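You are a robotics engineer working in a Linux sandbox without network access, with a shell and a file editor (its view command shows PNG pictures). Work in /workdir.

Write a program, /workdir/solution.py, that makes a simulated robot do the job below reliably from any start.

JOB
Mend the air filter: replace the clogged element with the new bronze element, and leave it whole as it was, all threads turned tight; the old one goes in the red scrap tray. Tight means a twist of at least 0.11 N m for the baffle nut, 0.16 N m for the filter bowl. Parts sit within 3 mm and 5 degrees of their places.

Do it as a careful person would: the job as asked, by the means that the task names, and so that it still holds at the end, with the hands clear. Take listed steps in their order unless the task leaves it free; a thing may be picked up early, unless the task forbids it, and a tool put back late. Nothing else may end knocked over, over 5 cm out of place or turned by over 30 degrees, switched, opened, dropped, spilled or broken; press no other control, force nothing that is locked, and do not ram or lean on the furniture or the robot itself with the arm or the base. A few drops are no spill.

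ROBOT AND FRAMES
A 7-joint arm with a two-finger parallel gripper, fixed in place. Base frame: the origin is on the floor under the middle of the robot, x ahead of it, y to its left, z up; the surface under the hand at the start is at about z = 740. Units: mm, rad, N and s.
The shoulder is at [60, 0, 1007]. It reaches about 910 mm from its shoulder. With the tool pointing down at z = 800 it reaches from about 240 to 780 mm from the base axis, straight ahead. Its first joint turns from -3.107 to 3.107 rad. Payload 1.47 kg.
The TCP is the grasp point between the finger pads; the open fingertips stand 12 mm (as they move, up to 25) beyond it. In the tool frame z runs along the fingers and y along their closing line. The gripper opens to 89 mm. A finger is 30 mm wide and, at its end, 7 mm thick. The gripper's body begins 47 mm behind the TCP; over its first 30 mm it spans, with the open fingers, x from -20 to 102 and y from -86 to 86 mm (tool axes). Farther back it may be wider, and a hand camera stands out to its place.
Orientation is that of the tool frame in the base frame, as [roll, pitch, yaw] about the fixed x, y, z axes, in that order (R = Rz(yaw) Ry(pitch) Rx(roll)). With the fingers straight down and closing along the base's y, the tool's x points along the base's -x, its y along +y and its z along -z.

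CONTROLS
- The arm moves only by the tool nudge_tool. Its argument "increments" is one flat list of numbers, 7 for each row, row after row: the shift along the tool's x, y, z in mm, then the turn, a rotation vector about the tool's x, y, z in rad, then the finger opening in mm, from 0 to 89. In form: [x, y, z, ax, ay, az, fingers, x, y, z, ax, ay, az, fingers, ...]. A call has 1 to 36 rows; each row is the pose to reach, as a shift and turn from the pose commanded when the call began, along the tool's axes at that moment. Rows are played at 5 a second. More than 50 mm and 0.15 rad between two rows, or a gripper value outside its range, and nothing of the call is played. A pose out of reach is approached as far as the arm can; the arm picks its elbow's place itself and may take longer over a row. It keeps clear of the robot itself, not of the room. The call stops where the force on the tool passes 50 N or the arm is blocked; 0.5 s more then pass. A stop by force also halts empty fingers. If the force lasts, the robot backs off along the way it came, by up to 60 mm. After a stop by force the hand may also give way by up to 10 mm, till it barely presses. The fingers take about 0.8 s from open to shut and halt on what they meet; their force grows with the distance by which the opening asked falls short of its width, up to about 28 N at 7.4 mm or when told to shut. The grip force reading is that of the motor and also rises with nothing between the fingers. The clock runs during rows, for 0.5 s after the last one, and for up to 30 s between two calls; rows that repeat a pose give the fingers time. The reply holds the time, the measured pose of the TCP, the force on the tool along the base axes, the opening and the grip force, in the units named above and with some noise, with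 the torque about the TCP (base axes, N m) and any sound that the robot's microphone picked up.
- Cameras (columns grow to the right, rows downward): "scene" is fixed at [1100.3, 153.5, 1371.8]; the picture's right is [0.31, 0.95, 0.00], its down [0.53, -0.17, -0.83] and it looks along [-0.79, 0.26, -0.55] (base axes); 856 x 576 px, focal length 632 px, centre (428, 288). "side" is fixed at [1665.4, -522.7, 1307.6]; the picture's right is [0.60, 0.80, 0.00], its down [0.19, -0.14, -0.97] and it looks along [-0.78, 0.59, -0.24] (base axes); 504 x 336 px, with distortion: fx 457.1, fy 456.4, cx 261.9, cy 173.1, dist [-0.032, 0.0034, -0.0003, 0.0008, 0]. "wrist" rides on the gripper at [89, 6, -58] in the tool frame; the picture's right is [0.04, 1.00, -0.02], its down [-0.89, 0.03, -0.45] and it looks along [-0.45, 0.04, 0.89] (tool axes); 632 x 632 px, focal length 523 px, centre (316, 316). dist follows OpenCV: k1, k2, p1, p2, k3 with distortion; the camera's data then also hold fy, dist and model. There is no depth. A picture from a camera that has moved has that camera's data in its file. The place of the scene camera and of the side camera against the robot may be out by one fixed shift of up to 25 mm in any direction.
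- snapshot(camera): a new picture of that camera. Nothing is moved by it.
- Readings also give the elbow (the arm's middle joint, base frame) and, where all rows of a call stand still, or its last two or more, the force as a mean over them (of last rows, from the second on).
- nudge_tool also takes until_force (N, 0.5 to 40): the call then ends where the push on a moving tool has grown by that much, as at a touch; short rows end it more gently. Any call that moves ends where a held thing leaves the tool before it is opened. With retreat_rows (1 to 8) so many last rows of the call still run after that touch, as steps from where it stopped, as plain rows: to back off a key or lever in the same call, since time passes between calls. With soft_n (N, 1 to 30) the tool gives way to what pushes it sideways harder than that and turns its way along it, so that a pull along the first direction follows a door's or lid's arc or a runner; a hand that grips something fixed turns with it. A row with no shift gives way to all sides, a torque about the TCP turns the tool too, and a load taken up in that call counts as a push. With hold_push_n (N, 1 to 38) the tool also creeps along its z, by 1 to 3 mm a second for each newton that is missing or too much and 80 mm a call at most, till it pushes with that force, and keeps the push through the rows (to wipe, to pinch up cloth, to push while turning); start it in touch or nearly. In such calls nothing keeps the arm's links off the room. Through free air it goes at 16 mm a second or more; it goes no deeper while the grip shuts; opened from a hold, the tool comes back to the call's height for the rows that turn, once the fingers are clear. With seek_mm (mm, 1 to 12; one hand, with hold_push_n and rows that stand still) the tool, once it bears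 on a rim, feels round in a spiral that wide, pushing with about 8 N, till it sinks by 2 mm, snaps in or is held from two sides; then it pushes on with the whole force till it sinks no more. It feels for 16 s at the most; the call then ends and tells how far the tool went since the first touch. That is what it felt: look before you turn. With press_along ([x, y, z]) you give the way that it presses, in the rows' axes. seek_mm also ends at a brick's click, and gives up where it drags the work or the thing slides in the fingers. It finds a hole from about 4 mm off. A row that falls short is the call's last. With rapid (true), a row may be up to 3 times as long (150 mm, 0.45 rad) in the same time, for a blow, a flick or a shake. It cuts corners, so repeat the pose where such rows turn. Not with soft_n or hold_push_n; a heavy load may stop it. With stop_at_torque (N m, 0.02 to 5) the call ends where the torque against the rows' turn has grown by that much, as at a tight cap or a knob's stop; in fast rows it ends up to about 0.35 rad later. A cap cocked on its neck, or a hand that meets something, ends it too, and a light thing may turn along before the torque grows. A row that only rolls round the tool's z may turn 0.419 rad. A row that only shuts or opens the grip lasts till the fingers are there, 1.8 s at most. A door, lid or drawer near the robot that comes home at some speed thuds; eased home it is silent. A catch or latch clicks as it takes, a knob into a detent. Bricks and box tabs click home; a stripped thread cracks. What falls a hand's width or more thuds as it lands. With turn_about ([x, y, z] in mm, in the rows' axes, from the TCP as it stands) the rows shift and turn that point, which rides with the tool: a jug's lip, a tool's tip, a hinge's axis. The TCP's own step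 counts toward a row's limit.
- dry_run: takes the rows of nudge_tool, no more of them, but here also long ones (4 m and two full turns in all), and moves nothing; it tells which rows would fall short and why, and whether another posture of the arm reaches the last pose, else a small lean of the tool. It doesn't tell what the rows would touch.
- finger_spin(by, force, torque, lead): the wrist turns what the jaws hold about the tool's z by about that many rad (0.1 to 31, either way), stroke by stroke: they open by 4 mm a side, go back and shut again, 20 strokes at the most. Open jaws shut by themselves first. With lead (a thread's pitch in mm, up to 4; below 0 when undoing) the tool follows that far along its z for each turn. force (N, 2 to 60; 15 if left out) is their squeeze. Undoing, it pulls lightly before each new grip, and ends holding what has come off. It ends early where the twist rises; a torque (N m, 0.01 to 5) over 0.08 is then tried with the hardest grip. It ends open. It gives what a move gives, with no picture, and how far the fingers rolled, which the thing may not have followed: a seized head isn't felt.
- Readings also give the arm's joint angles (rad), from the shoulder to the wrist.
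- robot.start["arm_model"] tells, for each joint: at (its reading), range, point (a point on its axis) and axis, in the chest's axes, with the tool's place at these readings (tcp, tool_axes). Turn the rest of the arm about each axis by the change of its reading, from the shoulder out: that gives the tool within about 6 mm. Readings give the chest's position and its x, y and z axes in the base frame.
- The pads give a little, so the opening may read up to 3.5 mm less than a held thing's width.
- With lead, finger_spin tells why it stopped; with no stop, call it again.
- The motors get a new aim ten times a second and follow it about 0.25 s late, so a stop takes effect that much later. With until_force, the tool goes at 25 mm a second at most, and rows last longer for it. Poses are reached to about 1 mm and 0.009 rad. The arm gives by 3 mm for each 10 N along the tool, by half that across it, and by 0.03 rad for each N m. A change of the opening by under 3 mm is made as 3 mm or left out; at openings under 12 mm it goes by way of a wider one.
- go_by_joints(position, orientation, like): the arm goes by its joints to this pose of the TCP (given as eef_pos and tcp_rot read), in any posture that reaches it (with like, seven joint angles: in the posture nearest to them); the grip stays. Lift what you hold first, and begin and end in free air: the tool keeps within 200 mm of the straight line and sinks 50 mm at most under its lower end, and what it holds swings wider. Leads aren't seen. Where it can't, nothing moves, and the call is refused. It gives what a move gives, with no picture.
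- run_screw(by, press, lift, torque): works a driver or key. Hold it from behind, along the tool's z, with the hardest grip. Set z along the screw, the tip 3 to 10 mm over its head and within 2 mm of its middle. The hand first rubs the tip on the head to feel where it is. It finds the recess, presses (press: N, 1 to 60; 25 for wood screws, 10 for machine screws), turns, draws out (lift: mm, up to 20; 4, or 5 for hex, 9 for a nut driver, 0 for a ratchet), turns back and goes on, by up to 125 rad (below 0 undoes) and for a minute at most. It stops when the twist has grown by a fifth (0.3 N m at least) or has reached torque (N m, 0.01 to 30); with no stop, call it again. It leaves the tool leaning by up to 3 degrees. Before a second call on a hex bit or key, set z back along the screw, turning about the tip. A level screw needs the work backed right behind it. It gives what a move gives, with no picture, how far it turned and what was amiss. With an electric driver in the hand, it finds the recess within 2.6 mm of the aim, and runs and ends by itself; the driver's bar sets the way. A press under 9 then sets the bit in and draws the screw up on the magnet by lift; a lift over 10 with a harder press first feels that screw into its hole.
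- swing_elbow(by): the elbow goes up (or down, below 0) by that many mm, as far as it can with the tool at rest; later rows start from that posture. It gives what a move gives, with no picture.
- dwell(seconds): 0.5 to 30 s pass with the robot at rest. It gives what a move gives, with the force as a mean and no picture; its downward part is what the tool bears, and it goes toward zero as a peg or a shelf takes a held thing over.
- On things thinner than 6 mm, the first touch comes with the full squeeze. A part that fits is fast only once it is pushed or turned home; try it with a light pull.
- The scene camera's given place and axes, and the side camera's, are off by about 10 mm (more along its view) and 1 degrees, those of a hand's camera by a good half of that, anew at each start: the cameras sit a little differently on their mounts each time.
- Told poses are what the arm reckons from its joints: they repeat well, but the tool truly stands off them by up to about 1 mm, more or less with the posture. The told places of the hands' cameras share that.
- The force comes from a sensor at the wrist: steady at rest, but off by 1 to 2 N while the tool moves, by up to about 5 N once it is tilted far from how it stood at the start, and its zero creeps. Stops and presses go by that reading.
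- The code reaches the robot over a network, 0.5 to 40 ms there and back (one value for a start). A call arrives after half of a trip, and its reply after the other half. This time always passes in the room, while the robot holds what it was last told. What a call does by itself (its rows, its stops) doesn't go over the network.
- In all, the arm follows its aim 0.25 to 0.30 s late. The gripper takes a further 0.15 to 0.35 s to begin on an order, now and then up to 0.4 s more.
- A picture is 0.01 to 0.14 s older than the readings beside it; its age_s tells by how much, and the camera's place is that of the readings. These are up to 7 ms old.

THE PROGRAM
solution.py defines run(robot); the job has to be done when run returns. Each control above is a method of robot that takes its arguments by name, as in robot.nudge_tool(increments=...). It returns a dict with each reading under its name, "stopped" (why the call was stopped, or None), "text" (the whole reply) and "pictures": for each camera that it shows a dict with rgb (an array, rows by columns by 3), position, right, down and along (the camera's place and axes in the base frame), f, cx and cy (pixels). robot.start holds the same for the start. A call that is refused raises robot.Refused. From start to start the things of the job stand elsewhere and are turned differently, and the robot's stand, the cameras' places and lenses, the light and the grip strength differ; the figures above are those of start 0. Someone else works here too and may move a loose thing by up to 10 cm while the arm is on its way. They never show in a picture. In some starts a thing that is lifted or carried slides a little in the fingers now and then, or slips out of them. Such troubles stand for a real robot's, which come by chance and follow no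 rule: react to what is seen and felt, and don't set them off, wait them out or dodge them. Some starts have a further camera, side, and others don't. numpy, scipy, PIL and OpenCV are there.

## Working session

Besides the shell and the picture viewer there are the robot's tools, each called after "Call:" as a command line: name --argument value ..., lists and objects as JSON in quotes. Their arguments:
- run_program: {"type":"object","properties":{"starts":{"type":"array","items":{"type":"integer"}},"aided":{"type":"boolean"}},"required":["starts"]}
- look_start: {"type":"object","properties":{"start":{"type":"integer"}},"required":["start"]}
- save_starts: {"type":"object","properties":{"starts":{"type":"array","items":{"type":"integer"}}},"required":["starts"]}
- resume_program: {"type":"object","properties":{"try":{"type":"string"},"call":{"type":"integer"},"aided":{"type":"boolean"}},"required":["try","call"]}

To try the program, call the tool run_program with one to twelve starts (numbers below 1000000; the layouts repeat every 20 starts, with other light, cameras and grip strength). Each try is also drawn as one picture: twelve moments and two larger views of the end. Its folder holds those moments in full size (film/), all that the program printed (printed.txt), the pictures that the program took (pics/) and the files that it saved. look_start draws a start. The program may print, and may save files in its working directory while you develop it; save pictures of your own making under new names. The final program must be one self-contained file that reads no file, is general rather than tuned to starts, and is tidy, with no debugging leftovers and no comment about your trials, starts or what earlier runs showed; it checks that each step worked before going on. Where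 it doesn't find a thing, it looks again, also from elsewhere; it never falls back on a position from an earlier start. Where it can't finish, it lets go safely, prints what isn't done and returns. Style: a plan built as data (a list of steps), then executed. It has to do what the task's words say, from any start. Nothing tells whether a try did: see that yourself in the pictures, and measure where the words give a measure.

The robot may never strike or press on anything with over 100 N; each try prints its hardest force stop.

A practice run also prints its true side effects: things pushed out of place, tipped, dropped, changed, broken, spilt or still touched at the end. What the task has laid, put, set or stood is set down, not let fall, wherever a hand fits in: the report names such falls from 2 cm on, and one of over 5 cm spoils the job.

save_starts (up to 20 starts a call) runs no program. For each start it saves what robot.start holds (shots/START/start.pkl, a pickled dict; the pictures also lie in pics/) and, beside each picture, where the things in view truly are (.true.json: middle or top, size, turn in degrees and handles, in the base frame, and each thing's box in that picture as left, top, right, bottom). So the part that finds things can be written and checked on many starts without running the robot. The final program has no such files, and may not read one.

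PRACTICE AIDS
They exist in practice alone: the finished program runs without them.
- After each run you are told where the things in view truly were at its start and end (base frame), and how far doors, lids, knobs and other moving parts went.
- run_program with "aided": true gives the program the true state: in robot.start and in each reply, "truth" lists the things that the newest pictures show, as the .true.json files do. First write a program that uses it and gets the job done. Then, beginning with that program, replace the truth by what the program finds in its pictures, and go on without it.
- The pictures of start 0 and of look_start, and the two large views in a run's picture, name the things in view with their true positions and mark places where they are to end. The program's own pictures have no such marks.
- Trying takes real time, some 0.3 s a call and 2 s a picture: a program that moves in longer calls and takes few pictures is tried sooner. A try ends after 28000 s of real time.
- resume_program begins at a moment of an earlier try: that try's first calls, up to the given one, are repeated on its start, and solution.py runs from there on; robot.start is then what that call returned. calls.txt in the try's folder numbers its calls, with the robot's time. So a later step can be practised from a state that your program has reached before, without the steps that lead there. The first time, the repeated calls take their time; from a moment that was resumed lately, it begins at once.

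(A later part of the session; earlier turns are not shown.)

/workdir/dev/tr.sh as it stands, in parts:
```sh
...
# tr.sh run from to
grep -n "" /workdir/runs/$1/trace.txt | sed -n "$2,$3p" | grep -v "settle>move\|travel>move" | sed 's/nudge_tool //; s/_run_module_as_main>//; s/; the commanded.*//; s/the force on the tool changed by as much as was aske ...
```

Call:
run_program --starts '[544,545,546,547,548,549,550,551]' --aided false

```text
start 544: the program ran to its end; ended at 913 s after 333 calls; force stops 0; side effects: none; picture: runs/075_start544/film.png
truly, at the start (base frame, mm): bronze element middle [532.0, 439.0, 769.0], turned -64.0 degrees; baffle nut middle [145.0, 515.0, 856.0], turned -174.0 degrees; filter bowl middle [145.0, 515.0, 849.0], turned 52.0 degrees; clogged element middle [145.0, 515.0, 827.0], turned 8.0 degrees; red scrap tray top [357.0, 612.0, 752.0], turned -142.0 degrees; scrap tray middle [357.0, 612.0, 763.0], turned -142.0 degrees
truly, at the end (base frame, mm): bronze element middle [146.0, 516.0, 827.0], turned -27.0 degrees; baffle nut middle [145.0, 515.0, 855.0], turned -124.0 degrees; filter bowl middle [145.0, 515.0, 849.0], turned -42.0 degrees; clogged element middle [357.0, 613.0, 773.0], turned 9.0 degrees; red scrap tray top [357.0, 612.0, 752.0], turned -142.0 degrees; scrap tray middle [357.0, 612.0, 763.0], turned -142.0 degrees; filter leaflet middle [162.0, 841.0, 881.0], turned 9.0 degrees
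Trying to screw the baffle nut on tight: the baffle nut has moved.
The filter is mended.

start 545: the program ran to its end; ended at 932 s after 307 calls; force stops 0; side effects: none; picture: runs/075_start545/film.png
truly, at the start (base frame, mm): bronze element middle [408.0, -256.0, 751.0], turned -7.0 degrees; baffle nut middle [461.0, -35.0, 837.0], turned -76.0 degrees; filter bowl middle [461.0, -35.0, 831.0], turned -76.0 degrees; clogged element middle [461.0, -35.0, 809.0], turned -76.0 degrees; red scrap tray top [591.0, -314.0, 734.0], turned 119.0 degrees
truly, at the end (base frame, mm): bronze element middle [462.0, -35.0, 809.0], turned 24.0 degrees; baffle nut middle [461.0, -35.0, 837.0], turned -12.0 degrees; filter bowl middle [461.0, -35.0, 831.0], turned 8.0 degrees; clogged element middle [590.0, -314.0, 755.0], turned -80.0 degrees; red scrap tray top [591.0, -314.0, 734.0], turned 119.0 degrees; scrap tray middle [591.0, -314.0, 745.0], turned 119.0 degrees; yellow hose plug middle [751.0, -605.0, 738.0], turned 22.0 degrees; blue hose plug middle [681.0, -655.0, 738.0], turned 40.0 degrees; filter leaflet middle [761.0, 21.0, 863.0], turned -67.0 degrees; green hose plug middle [818.0, -656.0, 738.0], turned 57.0 degrees
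The filter is mended.

start 546: the program ran to its end; ended at 925 s after 321 calls; force stops 0; side effects: none; picture: runs/075_start546/film.png
truly, at the start (base frame, mm): bronze element middle [314.0, 486.0, 768.0], turned -156.0 degrees; baffle nut middle [212.0, 471.0, 854.0], turned -7.0 degrees; filter bowl middle [212.0, 471.0, 849.0], turned 87.0 degrees; clogged element middle [212.0, 471.0, 826.0], turned -7.0 degrees; red scrap tray top [485.0, 438.0, 751.0], turned 53.0 degrees; filter leaflet middle [254.0, 721.0, 880.0], turned 5.0 degrees
truly, at the end (base frame, mm): bronze element middle [212.0, 471.0, 826.0], turned -89.0 degrees; baffle nut middle [212.0, 471.0, 854.0], turned 66.0 degrees; filter bowl middle [212.0, 471.0, 848.0], turned 159.0 degrees; clogged element middle [486.0, 438.0, 772.0], turned -22.0 degrees; red scrap tray top [485.0, 438.0, 751.0], turned 53.0 degrees; scrap tray middle [485.0, 438.0, 762.0], turned 53.0 degrees; filter leaflet middle [254.0, 721.0, 880.0], turned 5.0 degrees; blue hose plug middle [858.0, 484.0, 755.0], turned 94.0 degrees
The filter is mended.

start 547: the program ran to its end; ended at 1205 s after 535 calls; force stops 0; side effects: none; picture: runs/075_start547/film.png
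truly, at the start (base frame, mm): bronze element middle [189.0, 540.0, 767.0], turned 128.0 degrees; baffle nut middle [143.0, 466.0, 855.0], turned -37.0 degrees; filter bowl middle [143.0, 466.0, 848.0], turned 114.0 degrees; clogged element middle [143.0, 466.0, 825.0], turned 1.0 degrees; red scrap tray top [421.0, 537.0, 750.0], turned 46.0 degrees
truly, at the end (base frame, mm): bronze element middle [143.0, 467.0, 825.0], turned 121.0 degrees; baffle nut middle [143.0, 466.0, 853.0], turned -63.0 degrees; filter bowl middle [143.0, 466.0, 848.0], turned -137.0 degrees; clogged element middle [421.0, 536.0, 771.0], turned -22.0 degrees; red scrap tray top [421.0, 537.0, 750.0], turned 46.0 degrees; scrap tray middle [421.0, 537.0, 761.0], turned 46.0 degrees; filter leaflet middle [217.0, 774.0, 879.0], turned 4.0 degrees; blue hose plug middle [795.0, 552.0, 754.0], turned 49.0 degrees; yellow hose plug middle [809.0, 614.0, 754.0], turned 56.0 degrees
Trying to seat the bronze element: the arm stopped: stopped in row 4: the held thing left the tool; the commanded pose is now the measured one.
Trying to screw the baffle nut on tight: the baffle nut has moved.
Trying to screw the filter bowl on tight: the arm stopped: stopped in row 5: the held thing left the tool; the commanded pose is now the measured one.
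The filter is mended.

start 548: the program ran to its end; ended at 844 s after 303 calls; force stops 0; side effects: none; picture: runs/075_start548/film.png
truly, at the start (base frame, mm): bronze element middle [426.0, -129.0, 763.0], turned 30.0 degrees; baffle nut middle [436.0, 28.0, 850.0], turned 71.0 degrees; filter bowl middle [436.0, 28.0, 845.0], turned -151.0 degrees; clogged element middle [436.0, 28.0, 821.0], turned -77.0 degrees; red scrap tray top [393.0, -308.0, 746.0], turned -67.0 degrees; scrap tray middle [393.0, -308.0, 757.0], turned -67.0 degrees
truly, at the end (base frame, mm): bronze element middle [436.0, 29.0, 821.0], turned 75.0 degrees; baffle nut middle [436.0, 28.0, 849.0], turned 146.0 degrees; filter bowl middle [436.0, 28.0, 843.0], turned -81.0 degrees; clogged element middle [393.0, -306.0, 767.0], turned -99.0 degrees; red scrap tray top [393.0, -308.0, 746.0], turned -67.0 degrees; scrap tray middle [393.0, -308.0, 757.0], turned -67.0 degrees; blue hose plug middle [660.0, -551.0, 750.0], turned 19.0 degrees
The filter is mended.

start 549: the program ran to its end; ended at 848 s after 338 calls; force stops 0; side effects: none; picture: runs/075_start549/film.png
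truly, at the start (base frame, mm): bronze element middle [285.0, 308.0, 765.0], turned 116.0 degrees; baffle nut middle [263.0, 437.0, 853.0], turned -144.0 degrees; filter bowl middle [263.0, 437.0, 847.0], turned -137.0 degrees; clogged element middle [263.0, 437.0, 823.0], turned -13.0 degrees; red scrap tray top [437.0, 295.0, 748.0], turned -93.0 degrees; scrap tray middle [437.0, 295.0, 759.0], turned -93.0 degrees
truly, at the end (base frame, mm): bronze element middle [263.0, 438.0, 823.0], turned -145.0 degrees; baffle nut middle [263.0, 437.0, 851.0], turned -86.0 degrees; filter bowl middle [263.0, 437.0, 845.0], turned -43.0 degrees; clogged element middle [437.0, 294.0, 769.0], turned -40.0 degrees; red scrap tray top [437.0, 295.0, 748.0], turned -93.0 degrees; scrap tray middle [437.0, 295.0, 759.0], turned -93.0 degrees; filter leaflet middle [418.0, 657.0, 877.0], turned -15.0 degrees
The filter is mended.

start 550: the program ran to its end; ended at 972 s after 344 calls; force stops 0; side effects: none; picture: runs/075_start550/film.png
truly, at the start (base frame, mm): bronze element middle [667.0, 9.0, 763.0], turned -137.0 degrees; baffle nut middle [476.0, 257.0, 849.0], turned -36.0 degrees; filter bowl middle [476.0, 257.0, 845.0], turned -102.0 degrees; clogged element middle [476.0, 257.0, 821.0], turned -36.0 degrees; red scrap tray top [641.0, 149.0, 746.0], turned 25.0 degrees
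truly, at the end (base frame, mm): bronze element middle [477.0, 257.0, 821.0], turned -119.0 degrees; baffle nut middle [476.0, 257.0, 849.0], turned 23.0 degrees; filter bowl middle [476.0, 257.0, 844.0], turned 106.0 degrees; clogged element middle [641.0, 148.0, 767.0], turned -42.0 degrees; red scrap tray top [641.0, 149.0, 746.0], turned 25.0 degrees; scrap tray middle [641.0, 149.0, 757.0], turned 25.0 degrees; filter leaflet middle [780.0, 381.0, 875.0], turned -27.0 degrees
Trying to seat the bronze element: the bronze element isn't where it was.
The filter is mended.

start 551: the program ran to its end; ended at 889 s after 343 calls; force stops 0; side effects: none; picture: runs/075_start551/film.png
truly, at the start (base frame, mm): bronze element middle [654.0, 233.0, 762.0], turned 105.0 degrees; baffle nut middle [296.0, 420.0, 850.0], turned 158.0 degrees; filter bowl middle [296.0, 420.0, 844.0], turned -119.0 degrees; clogged element middle [296.0, 420.0, 820.0], turned -6.0 degrees; red scrap tray top [551.0, 481.0, 745.0], turned 170.0 degrees
truly, at the end (base frame, mm): bronze element middle [296.0, 420.0, 820.0], turned 144.0 degrees; baffle nut middle [296.0, 420.0, 848.0], turned -126.0 degrees; filter bowl middle [296.0, 420.0, 842.0], turned 148.0 degrees; clogged element middle [553.0, 481.0, 766.0], turned -23.0 degrees; red scrap tray top [551.0, 481.0, 745.0], turned 170.0 degrees; scrap tray middle [551.0, 481.0, 756.0], turned 170.0 degrees; filter leaflet middle [445.0, 712.0, 874.0], turned 5.0 degrees; blue hose plug middle [916.0, 432.0, 749.0], turned 43.0 degrees
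The filter is mended.
```

```bash
cd /workdir; cmp solution.py runs/075_start551/solution.py && cmp solution.py runs/074_start532/solution.py && echo "solution.py is the tested file"; grep -n -i "truth\|debug\|pickle\|open(\|trial\|TODO" solution.py; wc -l solution.py; grep -l "The filter is mended" runs/07[45]_start*/printed.txt | wc -l; grep "Trying\|Not done" runs/07[45]_start*/printed.txt | sed 's/runs\///; s/\/printed.txt//; s/; the commanded.*//'
```

```text
solution.py is the tested file
1373 solution.py
20
074_start533:Trying to seat the bronze element: the arm stopped: stopped in row 5: the held thing left the tool
074_start533:Trying to screw the filter bowl on tight: the filter bowl isn't where it was.
074_start533:Trying to screw the filter bowl on tight: the filter bowl doesn't go on.
074_start535:Trying to screw the filter bowl on tight: the filter bowl isn't where it was.
074_start536:Trying to screw the baffle nut on tight: the baffle nut has moved.
074_start537:Trying to seat the bronze element: the bronze element isn't where it was.
074_start540:Trying to screw the baffle nut on tight: the baffle nut has moved.
075_start544:Trying to screw the baffle nut on tight: the baffle nut has moved.
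075_start547:Trying to seat the bronze element: the arm stopped: stopped in row 4: the held thing left the tool
075_start547:Trying to screw the baffle nut on tight: the baffle nut has moved.
075_start547:Trying to screw the filter bowl on tight: the arm stopped: stopped in row 5: the held thing left the tool
075_start550:Trying to seat the bronze element: the bronze element isn't where it was.
```

View /workdir/runs/075_start547/film.png

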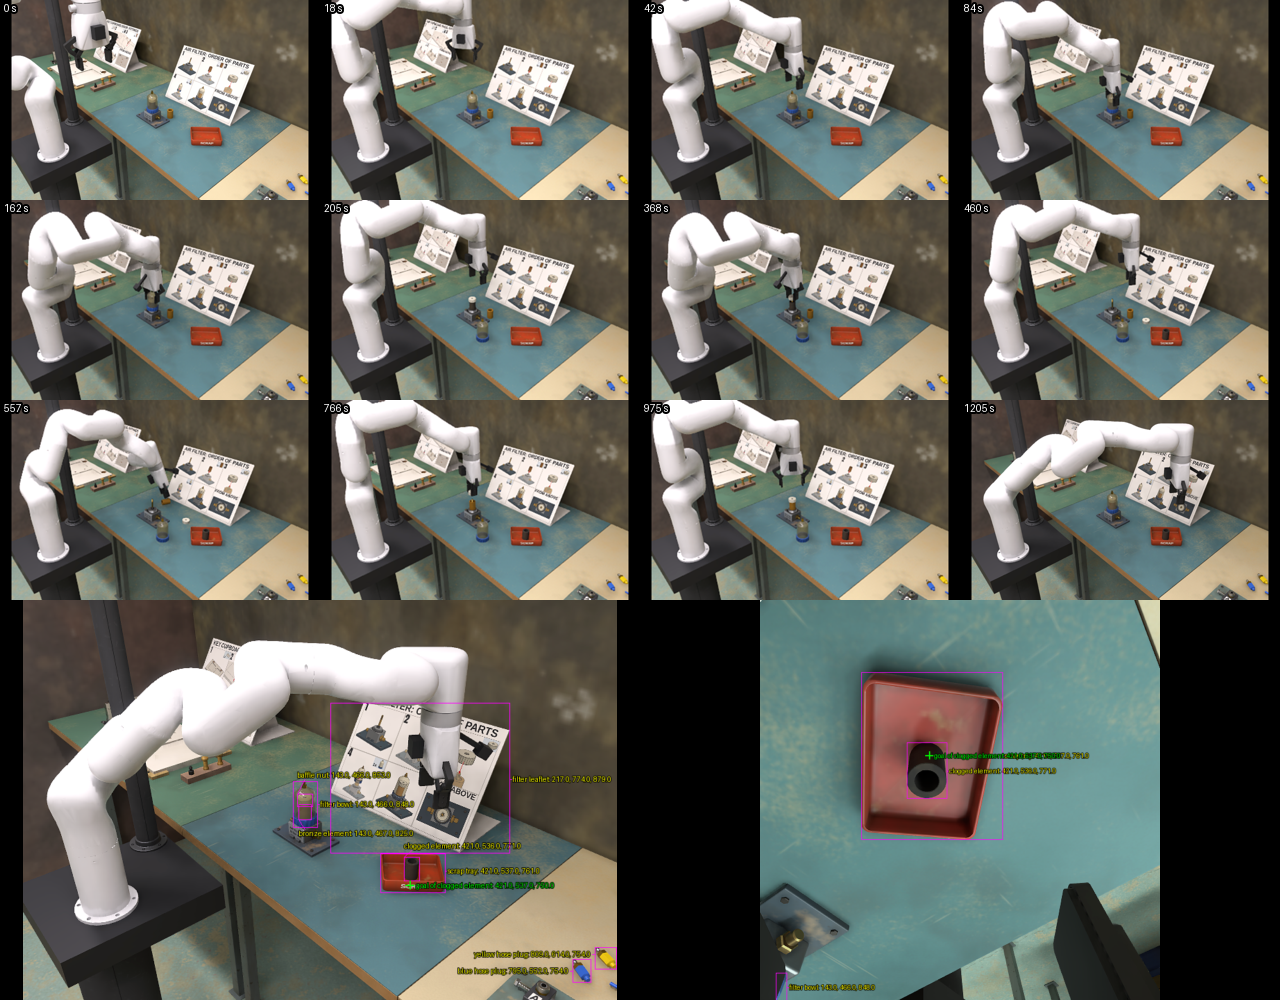

